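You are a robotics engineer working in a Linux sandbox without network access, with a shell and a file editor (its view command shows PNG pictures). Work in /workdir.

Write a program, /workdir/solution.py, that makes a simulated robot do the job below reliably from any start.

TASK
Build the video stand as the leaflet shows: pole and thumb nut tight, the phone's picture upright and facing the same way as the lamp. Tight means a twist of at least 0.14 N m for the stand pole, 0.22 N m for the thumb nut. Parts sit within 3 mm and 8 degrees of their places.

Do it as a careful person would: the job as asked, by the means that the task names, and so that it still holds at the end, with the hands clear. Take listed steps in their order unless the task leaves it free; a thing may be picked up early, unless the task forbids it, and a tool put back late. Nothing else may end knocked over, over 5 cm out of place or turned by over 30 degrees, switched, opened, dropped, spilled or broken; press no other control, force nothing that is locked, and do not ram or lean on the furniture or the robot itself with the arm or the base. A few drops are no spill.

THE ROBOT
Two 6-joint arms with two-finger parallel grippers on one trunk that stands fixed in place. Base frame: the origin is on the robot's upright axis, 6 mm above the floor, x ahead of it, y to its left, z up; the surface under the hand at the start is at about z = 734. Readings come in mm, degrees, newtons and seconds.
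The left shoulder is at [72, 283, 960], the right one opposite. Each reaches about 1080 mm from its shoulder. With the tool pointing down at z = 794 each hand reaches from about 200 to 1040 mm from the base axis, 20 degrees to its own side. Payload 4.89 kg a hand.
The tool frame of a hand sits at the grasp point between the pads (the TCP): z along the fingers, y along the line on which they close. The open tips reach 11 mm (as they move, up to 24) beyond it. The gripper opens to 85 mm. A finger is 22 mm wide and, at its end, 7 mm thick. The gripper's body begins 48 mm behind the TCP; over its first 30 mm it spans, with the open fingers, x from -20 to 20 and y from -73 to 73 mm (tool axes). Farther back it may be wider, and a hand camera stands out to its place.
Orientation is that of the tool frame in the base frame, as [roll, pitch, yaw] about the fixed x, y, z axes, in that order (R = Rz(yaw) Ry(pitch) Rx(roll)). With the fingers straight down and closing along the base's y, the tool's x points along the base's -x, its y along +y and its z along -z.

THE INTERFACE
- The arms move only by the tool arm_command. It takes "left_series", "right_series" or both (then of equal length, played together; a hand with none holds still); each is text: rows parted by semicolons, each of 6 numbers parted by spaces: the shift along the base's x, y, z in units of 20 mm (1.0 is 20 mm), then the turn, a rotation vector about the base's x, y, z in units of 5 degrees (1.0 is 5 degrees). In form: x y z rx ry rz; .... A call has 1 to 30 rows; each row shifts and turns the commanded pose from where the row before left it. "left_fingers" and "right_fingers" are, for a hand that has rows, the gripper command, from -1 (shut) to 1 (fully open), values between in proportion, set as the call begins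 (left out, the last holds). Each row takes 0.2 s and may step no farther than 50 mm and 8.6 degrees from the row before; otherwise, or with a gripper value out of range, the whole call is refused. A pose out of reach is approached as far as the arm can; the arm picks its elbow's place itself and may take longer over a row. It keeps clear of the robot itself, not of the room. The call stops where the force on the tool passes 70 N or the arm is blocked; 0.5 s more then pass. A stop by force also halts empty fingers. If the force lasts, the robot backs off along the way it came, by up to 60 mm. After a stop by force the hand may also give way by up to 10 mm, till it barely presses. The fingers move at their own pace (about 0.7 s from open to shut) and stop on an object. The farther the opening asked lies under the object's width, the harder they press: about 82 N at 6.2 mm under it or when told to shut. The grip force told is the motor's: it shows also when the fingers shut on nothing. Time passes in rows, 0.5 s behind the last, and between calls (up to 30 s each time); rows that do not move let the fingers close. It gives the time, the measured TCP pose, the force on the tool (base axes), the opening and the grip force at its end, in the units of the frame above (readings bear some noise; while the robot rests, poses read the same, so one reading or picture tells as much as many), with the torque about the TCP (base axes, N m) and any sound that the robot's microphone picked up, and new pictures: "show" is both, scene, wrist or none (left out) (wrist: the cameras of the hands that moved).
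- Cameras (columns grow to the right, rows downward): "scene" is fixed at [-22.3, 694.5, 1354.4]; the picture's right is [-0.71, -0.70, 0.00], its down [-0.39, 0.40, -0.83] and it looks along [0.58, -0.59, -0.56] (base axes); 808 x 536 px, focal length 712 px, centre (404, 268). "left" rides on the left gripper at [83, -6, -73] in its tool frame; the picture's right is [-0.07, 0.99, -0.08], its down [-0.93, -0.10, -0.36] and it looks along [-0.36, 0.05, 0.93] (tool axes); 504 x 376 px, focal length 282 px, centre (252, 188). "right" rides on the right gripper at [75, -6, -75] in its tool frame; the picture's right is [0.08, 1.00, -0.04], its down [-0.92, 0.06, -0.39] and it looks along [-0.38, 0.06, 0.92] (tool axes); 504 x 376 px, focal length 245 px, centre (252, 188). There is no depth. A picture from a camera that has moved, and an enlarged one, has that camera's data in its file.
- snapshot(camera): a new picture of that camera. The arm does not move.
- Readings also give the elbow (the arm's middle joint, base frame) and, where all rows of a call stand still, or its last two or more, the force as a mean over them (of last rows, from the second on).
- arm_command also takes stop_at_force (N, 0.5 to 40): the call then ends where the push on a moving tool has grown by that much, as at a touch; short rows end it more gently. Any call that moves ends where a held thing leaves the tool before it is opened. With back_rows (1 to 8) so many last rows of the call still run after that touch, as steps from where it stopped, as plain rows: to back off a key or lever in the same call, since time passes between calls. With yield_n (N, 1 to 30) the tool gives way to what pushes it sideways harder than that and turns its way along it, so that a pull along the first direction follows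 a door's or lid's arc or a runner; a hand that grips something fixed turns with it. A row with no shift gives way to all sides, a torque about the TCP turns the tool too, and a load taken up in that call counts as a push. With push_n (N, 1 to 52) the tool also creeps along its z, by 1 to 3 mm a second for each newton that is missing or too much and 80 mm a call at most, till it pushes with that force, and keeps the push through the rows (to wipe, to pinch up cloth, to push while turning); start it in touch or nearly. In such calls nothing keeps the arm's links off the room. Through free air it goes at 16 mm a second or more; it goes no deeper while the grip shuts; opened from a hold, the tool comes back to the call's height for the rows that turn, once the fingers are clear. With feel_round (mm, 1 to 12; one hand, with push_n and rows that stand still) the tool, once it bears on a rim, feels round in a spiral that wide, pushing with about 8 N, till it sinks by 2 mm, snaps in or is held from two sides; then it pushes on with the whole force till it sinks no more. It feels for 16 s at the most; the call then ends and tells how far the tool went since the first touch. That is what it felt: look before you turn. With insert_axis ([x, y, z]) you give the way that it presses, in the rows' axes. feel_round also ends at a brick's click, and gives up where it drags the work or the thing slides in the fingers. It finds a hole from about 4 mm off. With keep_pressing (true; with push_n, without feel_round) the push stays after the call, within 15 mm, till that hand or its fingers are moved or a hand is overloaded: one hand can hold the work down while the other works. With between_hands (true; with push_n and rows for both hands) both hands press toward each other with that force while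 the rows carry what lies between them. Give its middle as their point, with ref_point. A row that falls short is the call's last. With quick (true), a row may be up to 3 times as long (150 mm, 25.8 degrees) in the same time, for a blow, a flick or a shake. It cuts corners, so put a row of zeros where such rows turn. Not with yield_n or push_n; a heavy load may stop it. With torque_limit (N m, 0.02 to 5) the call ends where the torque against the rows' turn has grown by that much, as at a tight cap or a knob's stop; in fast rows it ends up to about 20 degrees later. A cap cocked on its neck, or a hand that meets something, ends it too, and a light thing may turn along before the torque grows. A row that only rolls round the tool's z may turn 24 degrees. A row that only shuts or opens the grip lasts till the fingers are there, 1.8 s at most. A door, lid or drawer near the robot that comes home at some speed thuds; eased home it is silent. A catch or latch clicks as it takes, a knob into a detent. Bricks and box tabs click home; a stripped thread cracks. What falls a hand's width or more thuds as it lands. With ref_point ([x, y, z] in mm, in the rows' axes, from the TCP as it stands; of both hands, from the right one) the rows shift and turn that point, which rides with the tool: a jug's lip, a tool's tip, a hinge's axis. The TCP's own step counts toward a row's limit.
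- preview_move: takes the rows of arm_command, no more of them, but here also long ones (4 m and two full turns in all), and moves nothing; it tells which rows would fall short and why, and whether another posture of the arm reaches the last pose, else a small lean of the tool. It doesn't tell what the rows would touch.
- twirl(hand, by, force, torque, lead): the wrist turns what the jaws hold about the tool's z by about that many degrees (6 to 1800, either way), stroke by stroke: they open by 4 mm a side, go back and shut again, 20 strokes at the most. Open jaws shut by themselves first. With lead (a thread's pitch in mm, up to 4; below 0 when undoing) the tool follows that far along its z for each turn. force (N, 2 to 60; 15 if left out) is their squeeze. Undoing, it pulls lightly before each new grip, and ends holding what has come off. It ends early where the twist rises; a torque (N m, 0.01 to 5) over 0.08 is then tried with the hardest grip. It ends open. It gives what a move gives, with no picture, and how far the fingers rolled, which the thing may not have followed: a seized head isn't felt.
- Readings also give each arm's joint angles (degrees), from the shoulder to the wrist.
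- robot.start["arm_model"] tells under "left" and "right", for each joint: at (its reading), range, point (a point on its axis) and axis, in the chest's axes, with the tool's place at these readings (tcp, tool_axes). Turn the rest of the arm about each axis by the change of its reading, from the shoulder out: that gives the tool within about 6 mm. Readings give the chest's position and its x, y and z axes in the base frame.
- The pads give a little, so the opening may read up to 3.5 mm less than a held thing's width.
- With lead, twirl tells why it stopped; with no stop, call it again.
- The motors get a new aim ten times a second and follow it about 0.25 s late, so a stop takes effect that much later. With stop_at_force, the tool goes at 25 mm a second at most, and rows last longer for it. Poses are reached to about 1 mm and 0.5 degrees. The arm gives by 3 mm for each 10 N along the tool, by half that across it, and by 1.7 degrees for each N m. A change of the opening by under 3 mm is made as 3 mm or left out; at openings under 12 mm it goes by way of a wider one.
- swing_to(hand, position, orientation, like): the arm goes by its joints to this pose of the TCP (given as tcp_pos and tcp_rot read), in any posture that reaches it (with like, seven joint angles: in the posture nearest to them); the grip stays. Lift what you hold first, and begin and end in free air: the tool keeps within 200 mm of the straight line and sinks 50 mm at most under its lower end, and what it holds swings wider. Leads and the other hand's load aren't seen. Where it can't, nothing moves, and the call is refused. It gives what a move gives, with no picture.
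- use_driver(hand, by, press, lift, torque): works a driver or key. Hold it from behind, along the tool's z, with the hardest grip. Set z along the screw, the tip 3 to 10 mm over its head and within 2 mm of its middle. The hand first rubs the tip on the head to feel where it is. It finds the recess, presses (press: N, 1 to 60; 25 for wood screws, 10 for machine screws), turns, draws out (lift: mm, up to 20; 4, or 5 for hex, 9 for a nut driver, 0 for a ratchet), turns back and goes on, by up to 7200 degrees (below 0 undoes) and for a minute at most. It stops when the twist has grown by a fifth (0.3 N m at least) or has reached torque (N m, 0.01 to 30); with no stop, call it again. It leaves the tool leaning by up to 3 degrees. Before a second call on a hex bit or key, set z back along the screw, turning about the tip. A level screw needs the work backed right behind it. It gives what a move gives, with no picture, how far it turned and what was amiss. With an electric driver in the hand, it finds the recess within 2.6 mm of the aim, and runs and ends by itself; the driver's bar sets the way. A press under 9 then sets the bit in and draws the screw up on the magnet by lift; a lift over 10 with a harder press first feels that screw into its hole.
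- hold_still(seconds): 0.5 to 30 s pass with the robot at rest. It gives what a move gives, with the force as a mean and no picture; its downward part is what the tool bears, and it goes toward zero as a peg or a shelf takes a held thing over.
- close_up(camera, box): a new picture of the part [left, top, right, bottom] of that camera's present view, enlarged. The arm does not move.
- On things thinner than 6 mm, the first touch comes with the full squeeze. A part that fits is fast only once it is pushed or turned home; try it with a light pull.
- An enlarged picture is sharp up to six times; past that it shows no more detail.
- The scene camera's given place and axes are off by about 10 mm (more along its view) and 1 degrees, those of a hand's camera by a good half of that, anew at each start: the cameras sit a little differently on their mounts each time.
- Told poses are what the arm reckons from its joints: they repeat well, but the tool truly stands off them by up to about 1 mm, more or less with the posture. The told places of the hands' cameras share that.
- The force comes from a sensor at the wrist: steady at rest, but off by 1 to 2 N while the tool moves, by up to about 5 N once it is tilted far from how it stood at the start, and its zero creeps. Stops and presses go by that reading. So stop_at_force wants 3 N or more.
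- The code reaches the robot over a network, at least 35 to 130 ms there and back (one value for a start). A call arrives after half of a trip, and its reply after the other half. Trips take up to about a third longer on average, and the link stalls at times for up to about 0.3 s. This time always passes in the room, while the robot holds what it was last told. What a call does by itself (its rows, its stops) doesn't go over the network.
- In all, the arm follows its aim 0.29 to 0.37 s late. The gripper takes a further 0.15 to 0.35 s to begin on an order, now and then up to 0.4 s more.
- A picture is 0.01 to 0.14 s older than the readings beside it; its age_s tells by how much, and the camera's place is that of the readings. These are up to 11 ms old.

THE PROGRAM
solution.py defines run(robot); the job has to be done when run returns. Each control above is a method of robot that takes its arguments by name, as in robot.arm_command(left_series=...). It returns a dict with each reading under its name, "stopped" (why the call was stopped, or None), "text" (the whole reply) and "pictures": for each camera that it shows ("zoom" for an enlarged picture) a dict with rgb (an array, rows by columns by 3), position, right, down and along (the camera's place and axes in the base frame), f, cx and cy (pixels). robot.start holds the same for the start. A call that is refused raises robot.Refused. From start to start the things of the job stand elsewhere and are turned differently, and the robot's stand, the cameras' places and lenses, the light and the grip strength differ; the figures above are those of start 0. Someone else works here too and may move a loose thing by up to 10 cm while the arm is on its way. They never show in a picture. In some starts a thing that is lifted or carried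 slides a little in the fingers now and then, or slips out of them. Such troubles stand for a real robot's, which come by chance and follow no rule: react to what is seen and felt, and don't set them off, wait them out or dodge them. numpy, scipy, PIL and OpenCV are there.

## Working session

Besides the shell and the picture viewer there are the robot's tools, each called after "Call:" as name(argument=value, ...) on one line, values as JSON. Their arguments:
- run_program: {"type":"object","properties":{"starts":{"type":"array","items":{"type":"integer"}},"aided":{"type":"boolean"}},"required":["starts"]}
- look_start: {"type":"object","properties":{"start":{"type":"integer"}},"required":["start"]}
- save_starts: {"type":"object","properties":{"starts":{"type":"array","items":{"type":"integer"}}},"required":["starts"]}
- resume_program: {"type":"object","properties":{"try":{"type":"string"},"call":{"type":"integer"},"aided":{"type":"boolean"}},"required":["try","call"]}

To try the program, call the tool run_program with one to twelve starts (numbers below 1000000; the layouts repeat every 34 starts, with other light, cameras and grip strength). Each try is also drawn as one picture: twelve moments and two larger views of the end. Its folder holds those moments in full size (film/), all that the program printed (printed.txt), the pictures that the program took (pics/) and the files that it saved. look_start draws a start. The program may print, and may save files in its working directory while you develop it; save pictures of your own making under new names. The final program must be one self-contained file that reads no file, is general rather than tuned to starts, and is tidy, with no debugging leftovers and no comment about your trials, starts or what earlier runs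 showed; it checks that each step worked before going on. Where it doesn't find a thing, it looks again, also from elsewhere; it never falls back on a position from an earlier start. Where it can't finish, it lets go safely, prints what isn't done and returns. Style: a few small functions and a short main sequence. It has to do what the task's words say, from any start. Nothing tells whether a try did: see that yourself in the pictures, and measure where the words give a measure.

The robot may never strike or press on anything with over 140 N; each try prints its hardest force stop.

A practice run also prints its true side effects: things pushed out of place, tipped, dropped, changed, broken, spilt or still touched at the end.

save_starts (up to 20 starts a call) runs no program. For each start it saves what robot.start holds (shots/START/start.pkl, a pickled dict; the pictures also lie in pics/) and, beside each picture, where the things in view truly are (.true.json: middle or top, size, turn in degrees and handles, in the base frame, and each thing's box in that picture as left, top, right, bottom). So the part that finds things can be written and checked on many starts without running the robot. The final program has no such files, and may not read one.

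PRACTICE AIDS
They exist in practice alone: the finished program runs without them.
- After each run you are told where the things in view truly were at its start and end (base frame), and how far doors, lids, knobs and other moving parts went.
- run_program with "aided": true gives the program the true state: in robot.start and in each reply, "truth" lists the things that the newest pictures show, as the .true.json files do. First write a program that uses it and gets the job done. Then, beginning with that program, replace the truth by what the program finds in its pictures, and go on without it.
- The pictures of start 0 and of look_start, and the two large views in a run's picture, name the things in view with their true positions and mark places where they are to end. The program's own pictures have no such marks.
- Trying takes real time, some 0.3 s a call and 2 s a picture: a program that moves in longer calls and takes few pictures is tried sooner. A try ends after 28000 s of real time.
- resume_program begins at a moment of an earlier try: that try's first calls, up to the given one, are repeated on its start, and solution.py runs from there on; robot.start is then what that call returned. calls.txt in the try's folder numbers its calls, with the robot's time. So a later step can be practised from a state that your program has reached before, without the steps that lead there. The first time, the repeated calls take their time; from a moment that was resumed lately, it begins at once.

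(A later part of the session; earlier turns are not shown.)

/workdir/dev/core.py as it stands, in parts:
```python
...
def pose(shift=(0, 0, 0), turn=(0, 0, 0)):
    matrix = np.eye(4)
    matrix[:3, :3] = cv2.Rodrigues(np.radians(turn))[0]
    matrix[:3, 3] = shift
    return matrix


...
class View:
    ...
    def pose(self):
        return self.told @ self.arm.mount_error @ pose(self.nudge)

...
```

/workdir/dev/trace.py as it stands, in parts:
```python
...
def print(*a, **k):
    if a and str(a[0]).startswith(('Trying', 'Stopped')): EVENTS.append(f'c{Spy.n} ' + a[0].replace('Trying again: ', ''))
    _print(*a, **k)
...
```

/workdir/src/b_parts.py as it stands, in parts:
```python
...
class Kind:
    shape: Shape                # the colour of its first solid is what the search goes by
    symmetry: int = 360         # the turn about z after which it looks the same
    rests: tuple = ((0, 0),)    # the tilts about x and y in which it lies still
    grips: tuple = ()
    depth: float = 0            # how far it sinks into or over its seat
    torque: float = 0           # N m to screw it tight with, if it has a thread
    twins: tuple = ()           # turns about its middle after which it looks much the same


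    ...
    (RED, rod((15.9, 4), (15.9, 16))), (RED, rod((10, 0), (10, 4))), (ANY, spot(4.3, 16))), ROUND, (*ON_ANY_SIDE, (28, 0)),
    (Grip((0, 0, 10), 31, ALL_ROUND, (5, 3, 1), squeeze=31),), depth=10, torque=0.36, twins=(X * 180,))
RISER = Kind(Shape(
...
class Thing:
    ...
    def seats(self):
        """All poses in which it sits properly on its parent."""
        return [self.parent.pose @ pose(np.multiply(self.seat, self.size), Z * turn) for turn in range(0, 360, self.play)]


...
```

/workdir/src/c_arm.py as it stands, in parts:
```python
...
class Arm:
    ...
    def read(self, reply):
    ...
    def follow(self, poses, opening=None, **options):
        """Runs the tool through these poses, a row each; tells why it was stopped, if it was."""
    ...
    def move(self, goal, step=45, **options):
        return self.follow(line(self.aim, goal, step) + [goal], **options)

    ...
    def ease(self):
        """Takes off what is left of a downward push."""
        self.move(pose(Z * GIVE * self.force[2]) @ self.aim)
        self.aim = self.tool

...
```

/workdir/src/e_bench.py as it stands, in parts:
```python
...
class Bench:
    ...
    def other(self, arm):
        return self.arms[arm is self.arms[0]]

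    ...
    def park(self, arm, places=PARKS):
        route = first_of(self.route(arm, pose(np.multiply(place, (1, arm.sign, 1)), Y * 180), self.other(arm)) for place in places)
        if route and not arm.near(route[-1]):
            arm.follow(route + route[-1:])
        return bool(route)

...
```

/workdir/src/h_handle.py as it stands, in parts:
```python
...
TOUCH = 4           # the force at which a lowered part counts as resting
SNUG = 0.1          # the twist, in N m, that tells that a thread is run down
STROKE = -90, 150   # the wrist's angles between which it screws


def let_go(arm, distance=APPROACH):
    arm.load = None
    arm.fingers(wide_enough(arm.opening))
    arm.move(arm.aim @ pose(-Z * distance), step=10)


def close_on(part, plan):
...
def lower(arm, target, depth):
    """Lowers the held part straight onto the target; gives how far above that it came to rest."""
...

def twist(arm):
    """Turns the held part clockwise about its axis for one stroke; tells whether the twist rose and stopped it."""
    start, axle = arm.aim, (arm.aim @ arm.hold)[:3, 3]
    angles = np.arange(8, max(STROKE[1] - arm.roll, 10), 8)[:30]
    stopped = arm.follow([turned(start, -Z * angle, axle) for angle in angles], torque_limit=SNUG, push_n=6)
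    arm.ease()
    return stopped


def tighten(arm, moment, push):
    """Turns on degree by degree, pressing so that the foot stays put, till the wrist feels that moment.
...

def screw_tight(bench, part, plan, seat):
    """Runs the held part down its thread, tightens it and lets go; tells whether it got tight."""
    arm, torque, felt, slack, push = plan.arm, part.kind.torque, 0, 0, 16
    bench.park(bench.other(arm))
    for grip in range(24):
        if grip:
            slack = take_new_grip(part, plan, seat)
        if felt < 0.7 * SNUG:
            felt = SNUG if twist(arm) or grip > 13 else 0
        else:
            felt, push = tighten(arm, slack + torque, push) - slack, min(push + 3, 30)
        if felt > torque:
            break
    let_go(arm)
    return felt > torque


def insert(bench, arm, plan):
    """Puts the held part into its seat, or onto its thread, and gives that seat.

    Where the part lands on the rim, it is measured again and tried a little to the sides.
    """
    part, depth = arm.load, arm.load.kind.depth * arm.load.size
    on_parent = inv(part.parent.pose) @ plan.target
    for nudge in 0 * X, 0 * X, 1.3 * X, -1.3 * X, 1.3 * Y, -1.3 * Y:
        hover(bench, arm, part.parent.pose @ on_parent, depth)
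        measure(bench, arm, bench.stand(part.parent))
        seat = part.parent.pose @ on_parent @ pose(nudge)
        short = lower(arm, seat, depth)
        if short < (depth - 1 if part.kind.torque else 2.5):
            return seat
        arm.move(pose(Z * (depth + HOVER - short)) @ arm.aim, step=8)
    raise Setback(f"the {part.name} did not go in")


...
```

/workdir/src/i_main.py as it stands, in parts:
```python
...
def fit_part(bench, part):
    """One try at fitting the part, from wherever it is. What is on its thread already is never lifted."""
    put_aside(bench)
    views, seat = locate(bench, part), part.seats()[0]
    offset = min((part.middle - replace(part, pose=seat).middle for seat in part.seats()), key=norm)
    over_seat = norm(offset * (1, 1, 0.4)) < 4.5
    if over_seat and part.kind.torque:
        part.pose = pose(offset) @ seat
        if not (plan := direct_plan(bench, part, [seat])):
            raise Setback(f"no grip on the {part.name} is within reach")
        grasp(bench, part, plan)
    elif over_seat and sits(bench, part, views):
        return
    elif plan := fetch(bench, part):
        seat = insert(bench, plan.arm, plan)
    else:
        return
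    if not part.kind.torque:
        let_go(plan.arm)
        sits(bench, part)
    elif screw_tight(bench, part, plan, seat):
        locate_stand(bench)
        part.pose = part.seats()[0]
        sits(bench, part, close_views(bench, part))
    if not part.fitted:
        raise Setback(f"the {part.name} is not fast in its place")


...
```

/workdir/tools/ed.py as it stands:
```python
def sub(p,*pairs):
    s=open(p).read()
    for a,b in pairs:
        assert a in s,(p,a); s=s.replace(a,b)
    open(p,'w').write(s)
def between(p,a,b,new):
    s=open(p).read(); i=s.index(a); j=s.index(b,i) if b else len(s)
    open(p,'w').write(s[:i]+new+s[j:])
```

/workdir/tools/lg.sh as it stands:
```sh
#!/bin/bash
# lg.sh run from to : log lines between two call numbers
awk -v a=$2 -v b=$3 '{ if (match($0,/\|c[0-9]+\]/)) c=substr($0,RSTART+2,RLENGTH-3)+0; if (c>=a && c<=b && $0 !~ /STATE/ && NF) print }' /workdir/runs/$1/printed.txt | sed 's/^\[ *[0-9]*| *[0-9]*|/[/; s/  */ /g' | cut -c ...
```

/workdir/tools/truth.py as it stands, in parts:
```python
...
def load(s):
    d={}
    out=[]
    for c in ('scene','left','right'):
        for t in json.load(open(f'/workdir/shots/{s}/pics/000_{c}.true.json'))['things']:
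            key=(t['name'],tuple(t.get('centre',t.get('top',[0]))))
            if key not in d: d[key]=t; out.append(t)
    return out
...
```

```bash
cd /workdir && tools/lg.sh 024_start2 224 330 200 | head -70; cat dev/fake.py
```

```text
[c224] ===== thumb nut
[c231] sight thumb nut 2 views [-1.2 -0.8 -0.5 0. 0. ]
[c232] grasp thumb nut left cost 1.7 w 29.9 lean 0/0 err [-1.2 -0.8 -0.5 0. 0. ]
[c236] fit grasp thumb nut 0.64 moved [-0.4 0.3 1.3] [-0. -0. -0.5]
[c242] shut roll 30.7 tilt [0.1 0.1] d [489.2 173.2 773.8] F [0.0, 0.7, 0.1] M [-0.07, 0.01, 0.0] open 30.3 39.4
[c243] [-79.0, 0.0, 7.0] [490.0, 173.0, 752.0] 0
[c243] held d [-0.6 0. -0.6] F [0.0, 0.7, 0.1] M [-0.07, 0.01, 0.0] open 30.3 39.4
[c250] fit <lambda> thumb nut 0.65 moved [ 0. -0.6 0.9] [ 0. 0.3 -2.9]
[c250] fit <lambda> thumb nut 0.33 moved [ 3.1 -4.2 3.5] [-12.5 -10.3 2.3]
[c250] fit <lambda> thumb nut 0.13 moved [0.3 1.9 1.5] [ 6.5 -1.4 -0.1]
[c250] fit <lambda> thumb nut 0.09 moved [ 1.9 -3.8 2.5] [-3.7 -0.3 -0.5]
[c250] fit <lambda> thumb nut 0.02 moved [-0.2 -0.5 0.6] [-4. 11. -1.3]
[c250] fit measure thumb nut 0.63 moved [-0. -0. -0.] [-0. 0. -1.4] stand pole 0.56 moved [-0.3 -0.2 0.2] [-0. 0. -0.1]
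[c252] lowered 7.3 d [-0. 0.2 7.3] F [-0.1, 0.9, 0.0] M [-0.11, 0.01, 0.0] open 30.3 40.2
[c254] 6 roll 147.2 tilt [-0.3 -0.2] d [506.2 11. 866.3] F [0.4, 3.4, 6.6] M [0.0, -0.01, 0.03] open 30.3 40.4
[c255] [-79.0, 0.0, -125.0] [506.0, 11.0, 844.0] 0
[c260] shut roll -90.3 tilt [0.1 0. ] d [504.7 9.9 860.8] F [0.1, 0.1, 0.3] M [-0.05, -0.06, 0.0] open 30.3 39.7
[c261] [-79.0, 0.0, -125.0] [506.0, 11.0, 844.0] 0
[c262] 6 roll 149.5 tilt [ 0.2 -0.1] d [506.5 10.7 860.1] F [2.9, 3.7, 6.0] M [0.05, -0.17, 0.02] open 30.3 39.6
[c263] [-79.0, 0.0, -5.0] [506.0, 10.0, 844.0] 0
[c268] shut roll -90.5 tilt [ 0.2 -0. ] d [504. 8.6 860.6] F [2.6, -2.0, -0.9] M [-0.08, -0.08, -0.01] open 28.9 39.9
[c269] [-79.0, 0.0, -6.0] [506.0, 11.0, 844.0] 0
[c270] 6 roll 149.5 tilt [-0.2 -0.1] d [503.2 7.3 860.1] F [-0.2, -6.8, 5.5] M [0.12, 0.0, 0.04] open 28.9 39.4
[c271] [-90.0, -10.0, 114.0] [501.0, 7.0, 843.0] 0
[c276] shut roll -89.7 tilt [-0.1 0. ] d [504.2 12.7 860. ] F [-3.0, 1.5, 0.4] M [0.03, -0.01, -0.03] open 30.3 39.6
[c277] [-90.0, -10.0, 114.0] [501.0, 7.0, 843.0] 0
[c278] < arm_command ['torque_limit', 'push_n'] stopped in row 8 (left hand): the torque grew by the amount asked; the commanded pose is now the measured one
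[c278] 6 roll -35.0 tilt [ 0.1 -0.5] d [507.1 8.9 860.2] F [0.8, -2.6, -0.1] M [0.24, 0.05, 0.01] open 30.3 39.8
[c279] [-90.0, -10.0, 59.0] [501.0, 8.0, 843.0] 0
[c280] twist stopped roll -35 d [ 2.2 -1.6 -0.5] F [0.9, -2.0, -0.1] M [0.25, 0.0, -0.01] open 30.3 39.4
[c284] shut roll -90.4 tilt [0. 0.] d [503.1 11.7 861.5] F [-4.8, 3.3, 0.3] M [-0.02, 0.06, -0.03] open 30.9 39.6
[c285] [-90.0, -10.0, 60.0] [501.0, 7.0, 843.0] 0
[c286] 16 roll -89.2 tilt [-0. -0.2] d [503.2 11.8 861.4] F [-7.1, 4.6, 19.3] M [0.11, 0.21, -0.03] open 30.9 39.6
[c287] [-90.0, -10.0, 59.0] [501.0, 7.0, 843.0] 0
[c288] 16 roll -88.2 tilt [ 0.1 -0.2] d [503.3 11.6 861.4] F [-6.5, 4.0, 14.3] M [-0.03, 0.27, -0.02] open 30.9 39.9
[c289] [-90.0, -10.0, 57.0] [501.0, 7.0, 843.0] 0
[c290] 16 roll -87.1 tilt [-0. -0.2] d [503.5 11.6 861.4] F [-6.6, 4.1, 16.6] M [0.12, 0.23, -0.03] open 30.9 40.2
[c291] [-90.0, -10.0, 56.0] [501.0, 7.0, 843.0] 0
[c292] 16 roll -86.6 tilt [-0. -0.] d [503.5 11.4 861.4] F [-6.8, 3.9, 17.2] M [0.06, 0.36, -0.02] open 30.9 39.6
[c293] [-90.0, -10.0, 56.0] [501.0, 7.0, 843.0] 0
[c294] 16 roll -85.1 tilt [-0.1 -0.1] d [503.6 11.4 861.4] F [-6.4, 3.2, 13.9] M [0.15, 0.32, -0.02] open 30.9 40.3
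[c295] [-90.0, -10.0, 54.0] [501.0, 7.0, 843.0] 0
[c296] 16 roll -84.0 tilt [-0. -0.2] d [503.8 11.4 861.5] F [-7.3, 4.4, 16.7] M [0.12, 0.18, -0.02] open 30.9 40.2
[c297] [-90.0, -10.0, 53.0] [501.0, 7.0, 843.0] 0
[c298] 16 roll -83.5 tilt [ 0. -0.1] d [503.8 11.2 861.5] F [-7.0, 4.1, 16.2] M [-0.03, 0.27, -0.02] open 30.9 39.9
[c299] [-90.0, -10.0, 52.0] [501.0, 7.0, 843.0] 0
[c300] 16 roll -82.3 tilt [ 0.1 -0.3] d [503.9 11.3 861.4] F [-5.1, 1.9, 16.1] M [-0.03, 0.33, -0.01] open 30.9 39.9
[c301] [-90.0, -10.0, 51.0] [501.0, 7.0, 843.0] 0
[c302] 16 roll -81.3 tilt [ 0.2 -0.2] d [503.9 11.1 861.4] F [-3.4, 3.0, 16.1] M [-0.1, 0.26, -0.01] open 30.9 39.7
[c303] [-90.0, -10.0, 50.0] [501.0, 7.0, 843.0] 0
[c304] 16 roll -80.2 tilt [ 0.1 -0.3] d [504.1 11.1 861.4] F [-5.6, 2.1, 16.1] M [-0.03, 0.13, -0.01] open 30.9 39.8
[c305] [-90.0, -10.0, 49.0] [501.0, 7.0, 843.0] 0
[c306] 16 roll -79.1 tilt [ 0.1 -0.3] d [504.2 11. 861.4] F [-3.4, 2.6, 15.6] M [0.06, 0.13, 0.0] open 30.9 40.2
[c307] [-90.0, -10.0, 48.0] [501.0, 7.0, 843.0] 0
[c308] 16 roll -78.1 tilt [ 0.1 -0.3] d [504.2 11. 861.4] F [-3.6, 2.6, 15.8] M [0.06, 0.08, 0.0] open 30.9 40.0
[c309] [-90.0, -10.0, 47.0] [501.0, 7.0, 843.0] 0
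[c310] 16 roll -77.2 tilt [ 0.1 -0.4] d [504.3 10.9 861.4] F [-3.5, 3.0, 15.9] M [0.02, 0.1, 0.0] open 30.9 39.6
[c311] [-90.0, -10.0, 46.0] [501.0, 7.0, 843.0] 0
[c312] 16 roll -76.2 tilt [ 0.2 -0.3] d [504.5 10.7 861.1] F [-2.8, 2.7, 16.1] M [0.08, 0.24, 0.0] open 30.9 40.0
[c313] [-90.0, -10.0, 45.0] [501.0, 7.0, 843.0] 0
[c314] 16 roll -75.1 tilt [ 0.2 -0.4] d [504.6 10.6 861.1] F [-3.4, 2.6, 16.2] M [0.05, 0.14, -0.01] open 30.9 40.1
[c315] [-90.0, -10.0, 44.0] [501.0, 7.0, 843.0] 0
[c316] 16 roll -74.1 tilt [ 0.2 -0.4] d [504.7 10.6 861.1] F [-3.8, 2.9, 15.4] M [0.02, 0.05, 0.0] open 30.9 39.7
[c317] [-90.0, -10.0, 43.0] [501.0, 7.0, 843.0] 0
[c318] 16 roll -73.1 tilt [ 0.2 -0.4] d [504.7 10.5 861.1] F [-3.3, 3.1, 15.6] M [-0.02, 0.13, -0.01] open 30.9 39.7
[c319] [-90.0, -10.0, 42.0] [501.0, 7.0, 843.0] 0
[c320] 16 roll -72.1 tilt [ 0.1 -0.4] d [504.8 10.5 861.1] F [-3.1, 2.9, 18.1] M [0.02, 0.22, -0.01] open 30.9 39.7
[c321] [-90.0, -10.0, 41.0] [501.0, 7.0, 843.0] 0
[c322] 16 roll -71.2 tilt [ 0.3 -0.4] d [504.7 10.4 861.1] F [-2.0, 0.3, 15.1] M [-0.07, 0.22, 0.01] open 30.9 39.3
[c323] [-90.0, -10.0, 40.0] [501.0, 7.0, 843.0] 0
"""Kinematic dry run: perfect vision, perfect arm."""
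from off import *
import traceback
OUT=[]
def say(*a): OUT.append(' '.join(map(str,a)))
def follow(self,poses,opening=None,**o):
    if opening is not None: self.opening=max(opening,getattr(self,'stop',0))
    for p in poses:
        j=self.solve(p,self.joints)
        if j is None:
            j=self.solve(p)
            if j is None: FAULT[0]+=1; continue
        self.joints=j
    self.aim=self.tool=poses[-1]; ROWS[0]+=len(poses)+2.5
    if self.load: self.load.pose=self.tool@self.hold
ROWS=[0]; FAULT=[0]
Arm.follow=follow; Bench.settle=lambda s:None
Bench.close_view=lambda s,arm,t,span:NS(eye=arm.eye,project=lambda p:np.zeros(2),grain=1,agreement=lambda t,*a:-abs(turn_between(t.pose,s.parts[2].pose)[2]))
core.fit=lambda groups,views,*a,**k:[.6*bool(views)]*len(groups); core.phone_marks=lambda *a:0
_g=core.grasp
def grasp(b,part,plan):
    say('%s%.1f %.0f/%.0f'%(plan.arm.side[0],plan.cost,lean(part.pose@inv(plan.hold)),lean(plan.target@inv(plan.hold)))+('' if part is CUR[0] else '('+part.name[-5:]+')'))
    plan.arm.stop=plan.width; _g(b,part,plan)
core.grasp=grasp
def lower(arm,target,depth): arm.move(target@inv(arm.hold)); return 0
core.lower=lower
def screw(b,arm,plan,seat): arm.load.fitted=True; b.park(b.other(arm)) or say('NOPARK'); core.let_go(arm)
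core.screw_tight=screw
def wrap(name,tag):
    f=getattr(core,name)
    def g(*a,**k): say(tag); return f(*a,**k)
    setattr(core,name,g)
wrap('set_down','DOWN'); wrap('hand_over','RELAY')
_cv=core.close_views
def close_views(b,t):
    v=_cv(b,t)
    if len(v)<2: say('VIEWS%d'%len(v))
    return v
core.close_views=close_views
_m=core.measure
def measure(b,arm,*g):
    o=b.other(arm); p=put(inv(o.tool@o.mount),arm.load.pose[:3,3])
    if p[2]>420 or norm(p[:2])>.6*p[2]: say('NOWATCH')
    return _m(b,arm,*g)
core.measure=measure
core.print=lambda *a:say('!!',*a) if not a[0].startswith('The') else None
core.sweep=lambda *a:[]; core.search=lambda *a:None
CUR=[None]
def one(b,part):
    CUR[0]=part; OUT.clear(); t0=time.time()
    try: core.install(b,part)
    except Setback as e: say('FAIL',e)
    except Exception: say('CRASH',traceback.format_exc())
    if not part.fitted:
        for a in b.arms: a.load=None
        part.pose=part.seats()[0]; part.fitted=True
    if time.time()-t0>8: say('%.0fs'%(time.time()-t0))
    return list(OUT)
def layout(s):
    f=f'/workdir/dev/rec/state{s}.pkl'
    if not os.path.exists(f):
        import subprocess; subprocess.run([sys.executable,'-c',f"from t5 import *;b=loaded({s})[0];save_state(b,'tmp{s}');os.rename('state_tmp{s}.pkl','{f}')"])
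    return load_state(NS(),f)
def brief(part,o): return part.name[-6:]+' '+' '.join(o)[:420]+'; ' if len(o)>(3 if part.kind is POLE else 1) or float(o[0][1:].split()[0])>12 else ''
if __name__=='__main__':
    for s in sys.argv[1:]:
        b=layout(s); ROWS[0]=FAULT[0]=0; print(s,end=': ')
        for part in b.parts[1:]:
            if part.pose is not None: print(brief(part,one(b,part)),end='')
        print('| faults',FAULT[0],flush=True)
```

```bash
cd /workdir && for r in 008_start8 013_start10 014_start10 ; do echo == $r; grep twirl runs/$r/calls.txt | cut -c1-160| head -8; grep -A2 -i twirl runs/$r/printed.txt | cut -c1-330 | head -16; done
```

```text
== 008_start8
32 74.5 s twirl
35 77.0 s twirl
38 79.5 s twirl
41 81.9 s twirl
twirl t 74.5 [445.3, -88.6, 819.6] [179.9, 0.1, 170.3] F [0.1, 0.5, -0.3] M [-0.06, -0.02, -0.02] open 0.0 44.1 | the grip shut on nothing ['fingers rolled: 190.0', 'strokes: 2', 'stopped: the grip shut on nothing']
23.479001760482788 ['stopped', 'text', 't', 'chest position', 'chest axes', 'fingers rolled', 'strokes', 'truth', 'pictures']
   TRUE [('stand foot', [447.0, -88.0, 758.0], -173.0, 0, [744.0, 772.0]), ('stand pole', [540.0, -147.0, 757.0], -127.0, 90, [739.0, 776.0])]
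twirl t 77.0 [445.2, -88.6, 819.6] [179.9, 0.1, 170.3] F [0.1, 0.4, -0.4] M [-0.05, 0.0, -0.03] open 0.0 43.9 | the jaws are shut, and hold nothing ['fingers rolled: 0.0', 'strokes: 0', 'stopped: the jaws are shut, and hold nothing']
1.686783790588379 ['stopped', 'text', 't', 'chest position', 'chest axes', 'fingers rolled', 'strokes', 'truth', 'pictures']
   TRUE [('stand foot', [447.0, -88.0, 758.0], -173.0, 0, [744.0, 772.0]), ('stand pole', [540.0, -147.0, 757.0], -127.0, 90, [739.0, 776.0])]
twirl t 79.5 [445.3, -88.6, 819.6] [179.9, 0.1, 170.3] F [0.1, 0.2, 0.1] M [-0.02, -0.01, -0.03] open 0.0 43.9 | the jaws are shut, and hold nothing ['fingers rolled: 0.0', 'strokes: 0', 'stopped: the jaws are shut, and hold nothing']
1.9042043685913086 ['stopped', 'text', 't', 'chest position', 'chest axes', 'fingers rolled', 'strokes', 'truth', 'pictures']
   TRUE [('stand foot', [447.0, -88.0, 758.0], -173.0, 0, [744.0, 772.0]), ('stand pole', [540.0, -147.0, 757.0], -127.0, 90, [739.0, 776.0])]
twirl t 81.9 [445.2, -88.6, 819.6] [179.9, 0.1, 170.3] F [0.1, 0.3, -0.2] M [-0.04, 0.0, -0.02] open 0.0 44.1 | the jaws are shut, and hold nothing ['fingers rolled: 0.0', 'strokes: 0', 'stopped: the jaws are shut, and hold nothing']
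1.854140043258667 ['stopped', 'text', 't', 'chest position', 'chest axes', 'fingers rolled', 'strokes', 'truth', 'pictures']
   TRUE [('stand foot', [447.0, -88.0, 758.0], -173.0, 0, [744.0, 772.0]), ('stand pole', [540.0, -147.0, 757.0], -127.0, 90, [739.0, 776.0])]
== 013_start10
123 238.6 s twirl
125 294.4 s twirl
127 319.8 s twirl
[  147|   1|c123]    < twirl ['hand', 'by', 'force', 'torque', 'lead'] fingers rolled: 720.0 | strokes: 5
[  147|   1|c123] twirl d [-0.  -0.3  5.5] F [0.1, 0.5, -0.5] M [-0.07, 0.03, -0.02] open 36.0 0.0
[  148|   1|c124]    err stand pole [-0.5 -0.7  1.5  0.   0.5] tilt 0.5 [771.0, 847.0]
[  148|   1|c124]    err stand foot [ 0.2 -0.4  0.9  0.   0. ] tilt 0.0 [751.0, 778.0]
--
[  204|   1|c125]    < twirl ['hand', 'by', 'force', 'torque', 'lead'] fingers rolled: 720.0 | strokes: 5
[  204|   1|c125] twirl d [ 0.5 -1.3  4.4] F [-0.4, 0.5, -0.5] M [-0.06, -0.06, 0.0] open 36.0 0.1
[  205|   1|c126]    err stand pole [-0.1 -0.8  2.4  0.   0.6] tilt 0.6 [769.0, 845.0]
[  205|   1|c126]    err stand foot [0.2 0.6 0.9 0.  0. ] tilt 0.0 [751.0, 778.0]
--
[  232|   1|c127]    < twirl ['hand', 'by', 'force', 'torque', 'lead'] fingers rolled: 66.0 | strokes: 3 | stopped: the twist at the wrist rose to the torque asked for
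[  232|   1|c127] twirl d [ 0.5 -0.8  4.8] F [-0.5, 0.3, -0.3] M [-0.04, -0.06, 0.01] open 36.8 0.0
[  232|   1|c128]    err stand pole [ 1.9 -0.2  2.9  0.   1.1] tilt 1.1 [769.0, 845.0]
[  232|   1|c128]    err stand foot [1.2 0.6 0.9 0.  0. ] tilt 0.0 [751.0, 778.0]
== 014_start10
123 238.6 s twirl
125 294.4 s twirl
127 319.8 s twirl
202 486.9 s twirl
204 543.0 s twirl
206 593.4 s twirl
[  283|   5|c202]    < twirl ['hand', 'by', 'force', 'torque', 'lead'] fingers rolled: 720.0 | strokes: 5
[  283|   5|c202] twirl d [-0.6 -0.9  5.1] F [-0.5, 0.7, -0.3] M [-0.1, -0.07, -0.01] open 43.6 0.0
[  284|   5|c203]    TRUE mb nut [525.0, -29.0, 847.0] y-152.0 t0 [839.0, 854.0]; ss bar [505.0, -28.0, 830.0] y-93.0 t0 [824.0, 835.0]; d pole [525.0, -29.0, 807.0] y61.0 t0 [769.0, 845.0]; d foot [525.0, -29.0, 765.0] y-106.0 t0 [751.0, 778.0];
[  353|   6|c204]    < twirl ['hand', 'by', 'force', 'torque', 'lead'] fingers rolled: 720.0 | strokes: 5
[  353|   6|c204] twirl d [-0.   0.3  4.1] F [-0.8, 0.4, -0.7] M [-0.04, -0.12, 0.0] open 42.8 0.1
[  354|   6|c205]    TRUE mb nut [524.0, -29.0, 844.0] y-157.0 t0 [837.0, 852.0]; ss bar [505.0, -28.0, 830.0] y-93.0 t0 [824.0, 835.0]; d pole [524.0, -29.0, 807.0] y60.0 t0 [769.0, 845.0]; d foot [524.0, -29.0, 765.0] y-106.0 t0 [751.0, 778.0];
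[  410|   6|c206]    < twirl ['hand', 'by', 'force', 'torque', 'lead'] fingers rolled: 411.0 | strokes: 5 | stopped: the twist at the wrist rose to the torque asked for
[  410|   6|c206] twirl d [-0.4 -0.4  3.3] F [-0.4, 0.4, -0.3] M [-0.05, -0.03, 0.01] open 42.0 0.0
[  410|   6|c207]    TRUE mb nut [524.0, -29.0, 843.0] y133.0 t0 [835.0, 850.0]; ss bar [505.0, -32.0, 830.0] y-82.0 t0 [824.0, 835.0]; d pole [524.0, -29.0, 807.0] y71.0 t0 [769.0, 845.0]; d foot [524.0, -29.0, 765.0] y-106.0 t0 [751.0, 778.0];
[  410|   6|c207] STATE nut_snug
```

```bash
cd /workdir && for r in 023_start0 023_start1 023_start2 023_start4 023_start8 023_start9; do echo == $r; grep -E "twist stopped|tighten|=====.*(pole|bar|nut|lamp's)|Trying" runs/$r/printed.txt | sed 's/^\[ *[0-9]*| *[0-9]*|/[/; s/  */ /g' | cut -c1-130 | head -16; done
```

```text
== 023_start0
[c69] ===== stand pole
Trying again: the right hand found no way to its goal.
Trying again: the right hand found no way to its goal.
Trying again: the right hand found no way to its goal.
[c206] twist stopped roll 117 d [ 2.3 -1.9 1.1] F [-0.7, 0.2, 0.0] M [0.04, -0.13, -0.01] open 25.2 81.8
[c220] tighten True d [ 1.3 -0.9 1.1] F [0.7, -1.8, 4.9] M [-0.02, -0.11, 0.28] open 25.2 82.2
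[c235] ===== cross bar
[c265] ===== thumb nut
[c344] twist stopped roll -59 d [ 0.1 -0.9 -0. ] F [0.0, 0.1, 0.2] M [0.0, -0.06, -0.04] open 29.6 82.1
[c364] tighten True d [-0.1 0.6 0.9] F [-1.4, -0.9, 9.2] M [-0.15, 0.04, 0.21] open 31.2 81.6
[c380] ===== lamp's riser
Trying again: the microphone's riser is not fast in its place.
== 023_start1
[c69] ===== stand pole
Trying again: the stand pole and its place don't look as they should.
== 023_start2
[c68] ===== stand pole
[c161] twist stopped roll 3 d [-1.2 -0.7 -0.3] F [0.5, 0.6, -0.2] M [-0.03, 0.04, -0.1] open 24.8 40.0
[c182] tighten True d [-0.1 -0.2 1. ] F [-2.7, 1.6, 6.7] M [0.0, 0.03, 0.52] open 24.8 39.7
[c197] ===== cross bar
[c224] ===== thumb nut
[c289] twist stopped roll -39 d [ 0.6 -0.9 -1.2] F [-2.4, 2.2, 0.0] M [0.43, 0.11, -0.03] open 30.9 39.3
[c344] tighten False d [ 1.7 -2.9 -0.1] F [0.1, -2.3, 12.3] M [-0.09, 0.02, 0.01] open 28.6 39.5
[c365] twist stopped roll -54 d [ 1.3 -0.5 -0.3] F [1.6, -2.1, -0.4] M [0.15, 0.05, 0.01] open 30.9 39.6
[c420] tighten False d [ 1.8 -2.1 -2.4] F [2.6, -8.4, 11.9] M [-0.13, -0.18, 0.02] open 28.6 40.1
[c423] twist stopped roll 131 d [ 1.5 1.3 -3. ] F [1.5, -2.0, 0.2] M [-0.12, -0.05, -0.13] open 28.6 39.7
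[c466] tighten True d [-0.2 -0.5 -7.2] F [-2.0, 0.2, 9.2] M [0.01, 0.06, 0.11] open 28.9 40.1
[c481] ===== lamp's riser
== 023_start4
[c96] ===== stand pole
[c191] twist stopped roll 48 d [-0.6 0.4 0.1] F [0.2, 0.9, 0.2] M [-0.11, 0.01, -0.1] open 25.2 56.6
[c211] tighten True d [ 0.2 -0.2 1.1] F [-3.5, 1.8, 8.1] M [0.0, 0.08, 0.51] open 25.2 57.0
[c226] ===== cross bar
[c257] ===== thumb nut
[c341] twist stopped roll 138 d [-0.4 -0.2 -1.1] F [0.3, -0.1, -0.2] M [0.03, 0.06, -0.08] open 28.7 56.7
[c365] tighten True d [ 0.4 -0.2 0.2] F [0.8, 0.2, 8.2] M [-0.08, -0.12, 0.36] open 28.7 56.5
[c380] ===== lamp's riser
Trying again: the left hand found no way to its goal.
Trying again: the right hand found no way to its goal.
Trying again: the right hand found no way to its goal.
Trying again: the left hand found no way to its goal.
Trying again: the left hand found no way to its goal.
Trying again: the demo phone and its place don't look as they should.
Trying again: the demo phone is nowhere to be seen.
Trying again: the demo phone is nowhere to be seen.
== 023_start8
[c69] ===== stand pole
[c161] twist stopped roll -75 d [1.1 0.5 1.5] F [-0.1, 0.6, 0.1] M [-0.08, 0.0, -0.14] open 25.7 54.6
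[c183] tighten True d [ 0.6 -0.4 1.4] F [-0.9, 1.7, 7.8] M [-0.01, 0.1, 0.42] open 25.7 54.6
[c199] ===== cross bar
[c231] ===== thumb nut
[c335] twist stopped roll 19 d [-0.5 -0.6 0.3] F [0.5, -0.3, 1.0] M [0.0, 0.06, -0.07] open 31.2 54.6
[c368] tighten True d [ 0.1 -0.1 0.3] F [0.7, -0.6, 9.0] M [0.0, 0.17, 0.36] open 29.6 54.9
[c384] ===== lamp's riser
Trying again: the demo phone is not fast in its place.
== 023_start9
[c90] ===== stand pole
Trying again: the stand pole slipped out of the fingers.
Trying again: the stand pole and its place don't look as they should.
[c408] twist stopped roll 83 d [-0.5 1.2 -1.5] F [0.7, -0.4, -0.8] M [0.04, 0.09, -0.08] open 24.3 30.1
[c424] tighten True d [0.3 0.3 0.9] F [-2.0, 1.2, 7.4] M [-0.01, 0.21, 0.26] open 25.0 29.9
[c439] ===== cross bar
[c471] ===== thumb nut
[c547] twist stopped roll 123 d [ 2.1 1.3 -1. ] F [-0.2, 0.8, -0.6] M [-0.09, -0.03, -0.08] open 30.1 29.5
[c573] tighten True d [ 0.9 -0.4 -5.7] F [0.6, -2.0, 9.0] M [0.09, 0.22, 0.28] open 30.1 29.5
[c588] ===== lamp's riser
Trying again: the left hand found no way to its goal.
Trying again: the left hand found no way to its goal.
Trying again: the left hand found no way to its goal.
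Trying again: the left hand found no way to its goal.
Trying again: the left hand found no way to its goal.
Trying again: the left hand found no way to its goal.
```

```bash
cd /workdir && ls runs/013_start10 | grep -v -E "^(ov|fit)_" ; grep -rn "twirl" dev/*.py | cut -c1-260; for r in 013_start10 014_start10 015_start10; do echo == $r; sed 's/^\[ *[0-9]*| *[0-9]*|/[/; s/  */ /g' runs/$r/printed.txt | grep -v -E "fit |STATE" | cut -c1-170 | tail -22; done; python - <<'E'
import pickle
s=pickle.load(open('/workdir/shots/0/start.pkl','rb')); print(s['arm_model']['left']['range'])
E
```

```text
calls.txt
film
film.png
pics
printed.txt
solution.py
state_pole.pkl
== 013_start10
[c119] < arm_command ['stop_at_force'] stopped in row 11 (left hand): the force on the tool changed by as much as was asked; the commanded pose now lies on the row's line
[c119] touch d [0.2 0.2 7.3] F [0.0, 0.5, 0.3] M [-0.03, 0.07, -0.01] open 24.4 27.6
[c120] err stand pole [ 0.4 -0.2 0.3 0. 0.5] tilt 0.5 [774.0, 850.0]
[c121] turned d [0.7 0.4 7. ] F [1.5, 2.8, 6.2] M [-0.07, 0.29, 0.02] open 24.4 28.3
[c122] err stand pole [0.2 0. 0. 0. 0.1] tilt 0.1 [773.0, 850.0]
[c122] err stand foot [ 0.2 -0.4 0.9 0. 0. ] tilt 0.0 [751.0, 778.0]
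[c123] < twirl ['hand', 'by', 'force', 'torque', 'lead'] fingers rolled: 720.0 | strokes: 5
[c123] twirl d [-0. -0.3 5.5] F [0.1, 0.5, -0.5] M [-0.07, 0.03, -0.02] open 36.0 0.0
[c124] err stand pole [-0.5 -0.7 1.5 0. 0.5] tilt 0.5 [771.0, 847.0]
[c124] err stand foot [ 0.2 -0.4 0.9 0. 0. ] tilt 0.0 [751.0, 778.0]
[c124] [{'name': 'stand foot', 'centre': [526.0, -28.0, 765.0], 'size': [109.0, 109.0, 26.0], 'yaw': -98.0, 'tilt': 0, 'foot_top_z': [751.0, 778.0]}] [{'name': 'stand pol
[c125] < twirl ['hand', 'by', 'force', 'torque', 'lead'] fingers rolled: 720.0 | strokes: 5
[c125] twirl d [ 0.5 -1.3 4.4] F [-0.4, 0.5, -0.5] M [-0.06, -0.06, 0.0] open 36.0 0.1
[c126] err stand pole [-0.1 -0.8 2.4 0. 0.6] tilt 0.6 [769.0, 845.0]
[c126] err stand foot [0.2 0.6 0.9 0. 0. ] tilt 0.0 [751.0, 778.0]
[c126] [{'name': 'stand foot', 'centre': [526.0, -29.0, 765.0], 'size': [109.0, 109.0, 26.0], 'yaw': -99.0, 'tilt': 0, 'foot_top_z': [751.0, 778.0]}] [{'name': 'stand pol
[c127] < twirl ['hand', 'by', 'force', 'torque', 'lead'] fingers rolled: 66.0 | strokes: 3 | stopped: the twist at the wrist rose to the torque asked for
[c127] twirl d [ 0.5 -0.8 4.8] F [-0.5, 0.3, -0.3] M [-0.04, -0.06, 0.01] open 36.8 0.0
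[c128] err stand pole [ 1.9 -0.2 2.9 0. 1.1] tilt 1.1 [769.0, 845.0]
[c128] err stand foot [1.2 0.6 0.9 0. 0. ] tilt 0.0 [751.0, 778.0]
[c128] [{'name': 'stand foot', 'centre': [525.0, -29.0, 765.0], 'size': [109.0, 109.0, 26.0], 'yaw': -106.0, 'tilt': 0, 'foot_top_z': [751.0, 778.0]}] [{'name': 'stand po
== 014_start10
[c194] err stand pole [ 0.9 0.1 -0.6 0. 1.3] tilt 1.3 [769.0, 845.0]
[c198] above d [-0.7 -0.2 13.6] F [-0.5, 0.4, -0.8] M [-0.04, -0.06, 0.01] open 29.5 37.3
[c199] < arm_command ['stop_at_force'] stopped in row 8 (left hand): the force on the tool changed by as much as was asked; the commanded pose now lies on the row's line,
[c199] touch d [-0.1 -0.6 6.5] F [-0.5, 0.1, 0.5] M [0.01, -0.16, 0.01] open 29.5 36.6
[c200] TRUE mb nut [525.0, -29.0, 849.0] y-58.0 t0 [842.0, 857.0]; d pole [525.0, -29.0, 807.0] y61.0 t0 [769.0, 845.0];
[c201] turned d [-0.2 -0.7 6.1] F [-1.9, 0.8, 6.6] M [0.27, 0.06, 0.03] open 29.5 36.9
[c202] < twirl ['hand', 'by', 'force', 'torque', 'lead'] fingers rolled: 720.0 | strokes: 5
[c202] twirl d [-0.6 -0.9 5.1] F [-0.5, 0.7, -0.3] M [-0.1, -0.07, -0.01] open 43.6 0.0
[c203] TRUE mb nut [525.0, -29.0, 847.0] y-152.0 t0 [839.0, 854.0]; ss bar [505.0, -28.0, 830.0] y-93.0 t0 [824.0, 835.0]; d pole [525.0, -29.0, 807.0] y61.0 t0 [769.0, 8
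[c204] < twirl ['hand', 'by', 'force', 'torque', 'lead'] fingers rolled: 720.0 | strokes: 5
[c204] twirl d [-0. 0.3 4.1] F [-0.8, 0.4, -0.7] M [-0.04, -0.12, 0.0] open 42.8 0.1
[c205] TRUE mb nut [524.0, -29.0, 844.0] y-157.0 t0 [837.0, 852.0]; ss bar [505.0, -28.0, 830.0] y-93.0 t0 [824.0, 835.0]; d pole [524.0, -29.0, 807.0] y60.0 t0 [769.0, 8
[c206] < twirl ['hand', 'by', 'force', 'torque', 'lead'] fingers rolled: 411.0 | strokes: 5 | stopped: the twist at the wrist rose to the torque asked for
[c206] twirl d [-0.4 -0.4 3.3] F [-0.4, 0.4, -0.3] M [-0.05, -0.03, 0.01] open 42.0 0.0
[c207] TRUE mb nut [524.0, -29.0, 843.0] y133.0 t0 [835.0, 850.0]; ss bar [505.0, -32.0, 830.0] y-82.0 t0 [824.0, 835.0]; d pole [524.0, -29.0, 807.0] y71.0 t0 [769.0, 84
[c209] tighten d [-0.2 -0.6 3.2] F [-4.7, 3.7, 20.1] M [0.07, 0.12, 0.16] open 28.1 46.5
[c210] TRUE mb nut [524.0, -29.0, 843.0] y128.0 t0 [835.0, 850.0]; ss bar [505.0, -30.0, 830.0] y-88.0 t0 [824.0, 835.0]; d pole [524.0, -29.0, 807.0] y66.0 t0 [768.0, 84
[c211] tighten d [-0.2 -0.6 3.2] F [-4.3, 3.4, 20.0] M [0.03, 0.17, 0.2] open 28.1 46.3
[c212] TRUE mb nut [525.0, -29.0, 843.0] y122.0 t0 [835.0, 850.0]; ss bar [505.0, -28.0, 830.0] y-93.0 t0 [824.0, 835.0]; d pole [524.0, -29.0, 807.0] y60.0 t0 [768.0, 84
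[c213] tighten d [-0. -0.7 3. ] F [-4.5, 3.8, 19.8] M [-0.06, 0.14, 0.47] open 28.1 47.3
[c214] TRUE mb nut [525.0, -29.0, 843.0] y117.0 t0 [835.0, 850.0]; ss bar [505.0, -28.0, 830.0] y-94.0 t0 [824.0, 835.0]; d pole [525.0, -29.0, 807.0] y59.0 t0 [768.0, 84
[c219] REL thumb nut [ 3.5 0.9 74.4] [0.6 4.1 4.8]
== 015_start10
[c378] TRUE holder [518.0, -128.0, 868.0] y-7.0 t0 [851.0, 884.0]; riser [517.0, -128.0, 843.0] y-4.0 t0 [824.0, 862.0]; d foot [525.0, -29.0, 765.0] y-106.0 t0 [751.0, 7
[c379] push10 d [ 0.1 -0. -0.7] F [-1.3, -0.9, 9.9] M [0.01, -0.01, 0.0] open 25.6 27.8
[c380] TRUE holder [517.0, -128.0, 867.0] y-7.0 t0 [851.0, 884.0]; riser [517.0, -128.0, 843.0] y-4.0 t0 [824.0, 862.0]; d foot [525.0, -29.0, 765.0] y-106.0 t0 [751.0, 7
[c385] REL microphone holder [-0.5 0.2 28.1] [ 0.2 0.2 89.3]
[c386] TRUE holder [517.0, -128.0, 868.0] y-7.0 t0 [851.0, 884.0]; riser [517.0, -128.0, 843.0] y-4.0 t0 [824.0, 862.0]; d foot [525.0, -29.0, 765.0] y-106.0 t0 [751.0, 7
[c393] err video lamp [ 0.4 -0.4 0.3 -0.2 0. ] tilt 0.0 [740.0, 797.0]
[c393] == video lamp left 0.5713106524662013 width 65.91139733786197 lean 0.285758028266223
[c403] held d [684.4 189.8 811.3] F [-1.1, -0.3, -1.7] M [0.05, -0.15, 0.01] open 66.0 37.1
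[c410] err video lamp [-0.1 1. 0.9 -0.3 0.4] tilt 3.4 [872.0, 931.0]
[c410] err lamp's riser [0.7 0.3 1.2 0.2 0.3] tilt 0.3 [825.0, 862.0]
[c414] above d [ 0.2 0.2 14.8] F [-0.9, -0.2, -0.8] M [0.03, -0.13, -0.01] open 66.0 37.3
[c415] < arm_command ['stop_at_force'] stopped in row 15 (left hand): the force on the tool changed by as much as was asked; the commanded pose now lies on the row's line
[c415] touch d [ 0. -0.3 -0.7] F [-1.2, 0.6, 0.9] M [-0.08, -0.18, 0.01] open 66.0 37.5
[c416] TRUE o lamp [532.0, 73.0, 880.0] y-4.0 t1 [851.0, 908.0]; riser [531.0, 69.0, 843.0] y-94.0 t0 [824.0, 862.0]; d foot [525.0, -29.0, 765.0] y-106.0 t0 [751.0, 778.
[c417] push3 d [ 0.1 -0.3 -0.7] F [-1.1, 0.3, 2.6] M [-0.05, -0.18, 0.0] open 66.0 37.1
[c418] TRUE o lamp [532.0, 73.0, 879.0] y-4.0 t1 [851.0, 908.0]; riser [531.0, 69.0, 843.0] y-94.0 t0 [824.0, 862.0]; d foot [525.0, -29.0, 765.0] y-106.0 t0 [751.0, 778.
[c419] push6 d [ 0.3 -0.4 -0.8] F [-1.0, 0.6, 5.5] M [0.04, -0.2, 0.01] open 66.0 37.1
[c420] TRUE o lamp [532.0, 73.0, 879.0] y-4.0 t1 [851.0, 908.0]; riser [532.0, 69.0, 843.0] y-94.0 t1 [824.0, 862.0]; d foot [525.0, -29.0, 765.0] y-106.0 t0 [751.0, 778.
[c421] push10 d [ 0.4 -0.3 -0.9] F [-2.7, 1.4, 10.1] M [-0.01, -0.18, 0.0] open 66.0 36.7
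[c422] TRUE o lamp [532.0, 73.0, 879.0] y-4.0 t1 [851.0, 908.0]; riser [532.0, 69.0, 843.0] y-94.0 t1 [824.0, 862.0]; d foot [525.0, -29.0, 765.0] y-106.0 t0 [751.0, 778.
[c427] REL video lamp [ 0.1 -0.7 27.7] [-0.6 -0.1 0.1]
[c428] TRUE o lamp [532.0, 73.0, 879.0] y-4.0 t0 [851.0, 908.0]; riser [532.0, 69.0, 843.0] y-94.0 t0 [824.0, 862.0]; d foot [525.0, -29.0, 765.0] y-106.0 t0 [751.0, 778.
[[-170.0, 170.0], [-95.0, 112.0], [0.0, 0.0], [2.0, 164.0], [-66.0, 273.0], [-170.0, 170.0], [-175.0, 175.0]]
```

```bash
cd /workdir && grep -n -B3 -A4 "twirl" runs/013_start10/solution.py | cut -c1-220 | tail -20; grep -n -A7 "twirl" runs/014_start10/solution.py | cut -c1-220 | tail -12; sed -n 120,128p runs/013_start10/calls.txt | cut -c1-200
```

```text
1260-    arm.move(pose(-Z * 16) @ arm.aim, step=1, stop_at_force=5); feel(arm, 'touch', goal); report(bench, pole)
1261-    r = arm.follow([arm.aim @ pose(turn=Z * 8 * i) for i in range(1, 12)], push_n=8, torque_limit=0.3); feel(arm, 'turned', goal); report(bench, pole, foot)
1262-    for i in range(6):
1263:        r = arm.read(robot.twirl(hand='left', by=720, force=30, torque=0.24, lead=1.25)); feel(arm, 'twirl', goal); report(bench, pole, foot); log(Spy.truth['stand foot'], Spy.truth['stand pole'])
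1264-        if r['stopped']: break
1265-    arm.load = None; save_state(bench, 'pole')
1285:        r = arm.read(robot.twirl(hand=arm.side, by=720, force=30, torque=0.1, lead=1.25)); feel(arm, 'twirl', goal); truly(bench, nut, bar, pole, foot)
1286-        if r['stopped']: break
1287-    save_state(bench, 'nut_snug')
1288-    arm.fingers(0)
1289-    for i in range(8):
1290-        r = arm.follow([arm.aim @ pose(turn=Z * 2 * i) for i in range(1, 4)], push_n=20, torque_limit=0.4); feel(arm, 'tighten', goal); truly(bench, nut, bar, pole, foot)
1291-        if abs(r[arm.side + '_moment'][2]) > 0.35 or r['stopped']: break
1292-    let_go(bench, arm); bench.settle(); inspect(bench, arm, nut); save_state(bench, 'nut')
120 181.6 s snapshot
121 184.6 s arm_command
122 184.7 s snapshot
123 238.6 s twirl
124 238.7 s snapshot
125 294.4 s twirl
126 294.5 s snapshot
127 319.8 s twirl
128 319.9 s snapshot
```

```bash
cd /workdir
python - <<'E'
import sys; sys.path.insert(0,'tools')
from ed import *
between('src/h_handle.py','def twist(arm):','def insert(', '''def tighten(part, plan, torque, push):
    """Grips hard and turns on degree by degree, pressing so that the foot stays put; tells whether that torque was felt.

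    It gives up once the fingers have slid so far down that they might rub on something else.
    """
    arm, level = plan.arm, (part.seats()[0] @ inv(plan.hold))[2, 3]
    arm.move(pose(Z * (level + 2 - arm.tool[2, 3])) @ arm.aim @ pose(turn=Z * min(0, WRIST_END - 60 - arm.roll)))
    slack = arm.moment[2]
    close_on(part, plan)
    for _ in range(45):
        arm.follow([arm.aim @ pose(turn=Z)] * 2, push_n=push)
        tight, sunk = arm.moment[2] - slack > torque, arm.tool[2, 3] < level - 3
        if tight or sunk:
            break
    arm.ease()
    return tight and not sunk


def screw_tight(bench, part, plan):
    """Starts the held part on its thread, runs it down, tightens it and lets go; tells whether it got tight."""
    arm, tight = plan.arm, False
    bench.park(bench.other(arm))
    arm.move(arm.aim @ pose(turn=Z * np.clip(WRIST_END - arm.roll, 0, 90)), push_n=6, torque_limit=SNUG)
    arm.ease()
    for margin, push in (1.65, 16), (1.65, 16), (1.65, 18), (1.5, 22), (1.4, 28), (1.25, 22):
        arm.load = None
        snug = arm.read(bench.robot.twirl(hand=arm.side, by=1800, force=30, torque=SNUG, lead=PITCH))["stopped"]
        if tight := snug and tighten(part, plan, margin * part.kind.torque, push):
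            break
    let_go(arm)
    return tight


''')
sub('src/h_handle.py',('''SNUG = 0.1          # the twist, in N m, that tells that a thread is run down
STROKE = -90, 150   # the wrist's angles between which it screws
''','''SNUG = 0.08         # the twist, in N m, that tells that a thread is run down
PITCH = 1.25
WRIST_END = 155     # how far the wrist may roll
'''))
sub('src/i_main.py',('seat = insert(bench, plan.arm, plan)','insert(bench, plan.arm, plan)'),('screw_tight(bench, part, plan, seat)','screw_tight(bench, part, plan)'))
sub('src/h_handle.py',('or onto its thread, and gives that seat.','or onto its thread.'),('''        seat = part.parent.pose @ on_parent @ pose(nudge)
        short = lower(arm, seat, depth)
''','''        short = lower(arm, part.parent.pose @ on_parent @ pose(nudge), depth)
'''),('            return seat\n','            return\n'))
sub('src/b_parts.py',('torque=0.24','torque=0.14'),('torque=0.36','torque=0.22'),('# N m to screw it tight with, if it has a thread','# the N m from which it is tight, if it has a thread'))
E
cat dev/t3.py | head -40; ls runs/023_start4/pics | sed -n '/_zoom.png/p' | tail -60 | tr '\n' ' '; tools/lg.sh 023_start4 820 1000 200 | head -30
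```

```text
from off import *
_m=core.match; REC=[]
def m(bb,thing,blob,views):
    r=_m(bb,thing,blob,views)
    if r[0]>0.1:
        e=error_of(r[1],truth); REC.append((thing.name,round(r[0],2),norm(e[:3])<(30 if thing is b.leaflet else 6)))
    return r
core.match=m
for s in [int(a) for a in sys.argv[1:]]:
    b,views,truth=calibrated(s); t0=time.time(); REC.clear()
    search(b,[b.leaflet],views,grid_over(b,(-100,170),(300,380)))
    search(b,b.parts,views,grid_over(b,(-460,-210),(460,280)))
    pickle.dump((REC,[t.pose for t in [b.leaflet]+b.parts]),open(f'/tmp/rec{s}.pkl','wb'))
    print(s,'%.0fs'%(time.time()-t0),error_of(b.board,truth)[:3],end=' ')
    for t in [b.leaflet]+b.parts:
        if t.pose is None: print('MISSING',t.name,end='; '); continue
        e=error_of(t,truth)
        if t is b.leaflet: e[4]-=60; e[:3]/=10
        if t.kind is HOLDER: e[3]=0
        if np.abs(e[:3]).max()>3 or np.abs(e[3:]).max()>6: print(t.name,e,'%.2f'%likeness(t,views,b.things()),end='; ')
    print(flush=True)
895_zoom.png 898_zoom.png 902_zoom.png 905_zoom.png 908_zoom.png 909_zoom.png 910_zoom.png 911_zoom.png 914_zoom.png 915_zoom.png 916_zoom.png 917_zoom.png 921_zoom.png 922_zoom.png 923_zoom.png 924_zoom.png 928_zoom.png 929_zoom.png 930_zoom.png 931_zoom.png 934_zoom.png 935_zoom.png 936_zoom.png 937_zoom.png 941_zoom.png 942_zoom.png 943_zoom.png 944_zoom.png 948_zoom.png 949_zoom.png 950_zoom.png 951_zoom.png 954_zoom.png 955_zoom.png 956_zoom.png 957_zoom.png 961_zoom.png 962_zoom.png 963_zoom.png 964_zoom.png 968_zoom.png 969_zoom.png 970_zoom.png 971_zoom.png 974_zoom.png 975_zoom.png 976_zoom.png 977_zoom.png 981_zoom.png 982_zoom.png 983_zoom.png 984_zoom.png 989_zoom.png 990_zoom.png 991_zoom.png 992_zoom.png 995_zoom.png 996_zoom.png 997_zoom.png 998_zoom.png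 [c823] fit measure demo phone 0.13 moved [ 1.9 -0.4 -2.4] [-0.2 -1.2 -0.9] phone cradle 0.38 moved [-0. -0.3 0.8] [-0. 0. 0.1]
Trying again: the demo phone and its place don't look as they should.
[c823] set_down demo phone [439.3 84.4 760.2] tilt 0
[c830] fit measure demo phone 0.11 moved [-0. 2.5 -0.2] [1.9 0.1 1.4]
[c835] lowered 18.6 d [ 0.5 0.8 18.6] F [2.3, -0.3, 0.6] M [0.04, 0.35, 0.02] open 8.3 31.9
[c843] fit locate_bar cross bar 0.55 moved [-0.5 -0.1 -0.4] [-0. 0. -0.3]
[c850] sight demo phone 2 views LOST
[c850] sweep [ 30 130 -70]
[c888] sweep [ 60 160 -40]
[c928] sweep [ 90 190 -10]
Trying again: the demo phone is nowhere to be seen.
[c973] fit locate_bar cross bar 0.53 moved [0.1 0. 0.4] [-0. 0. -0.]
[c973] sweep [ 0 100 -100]
```

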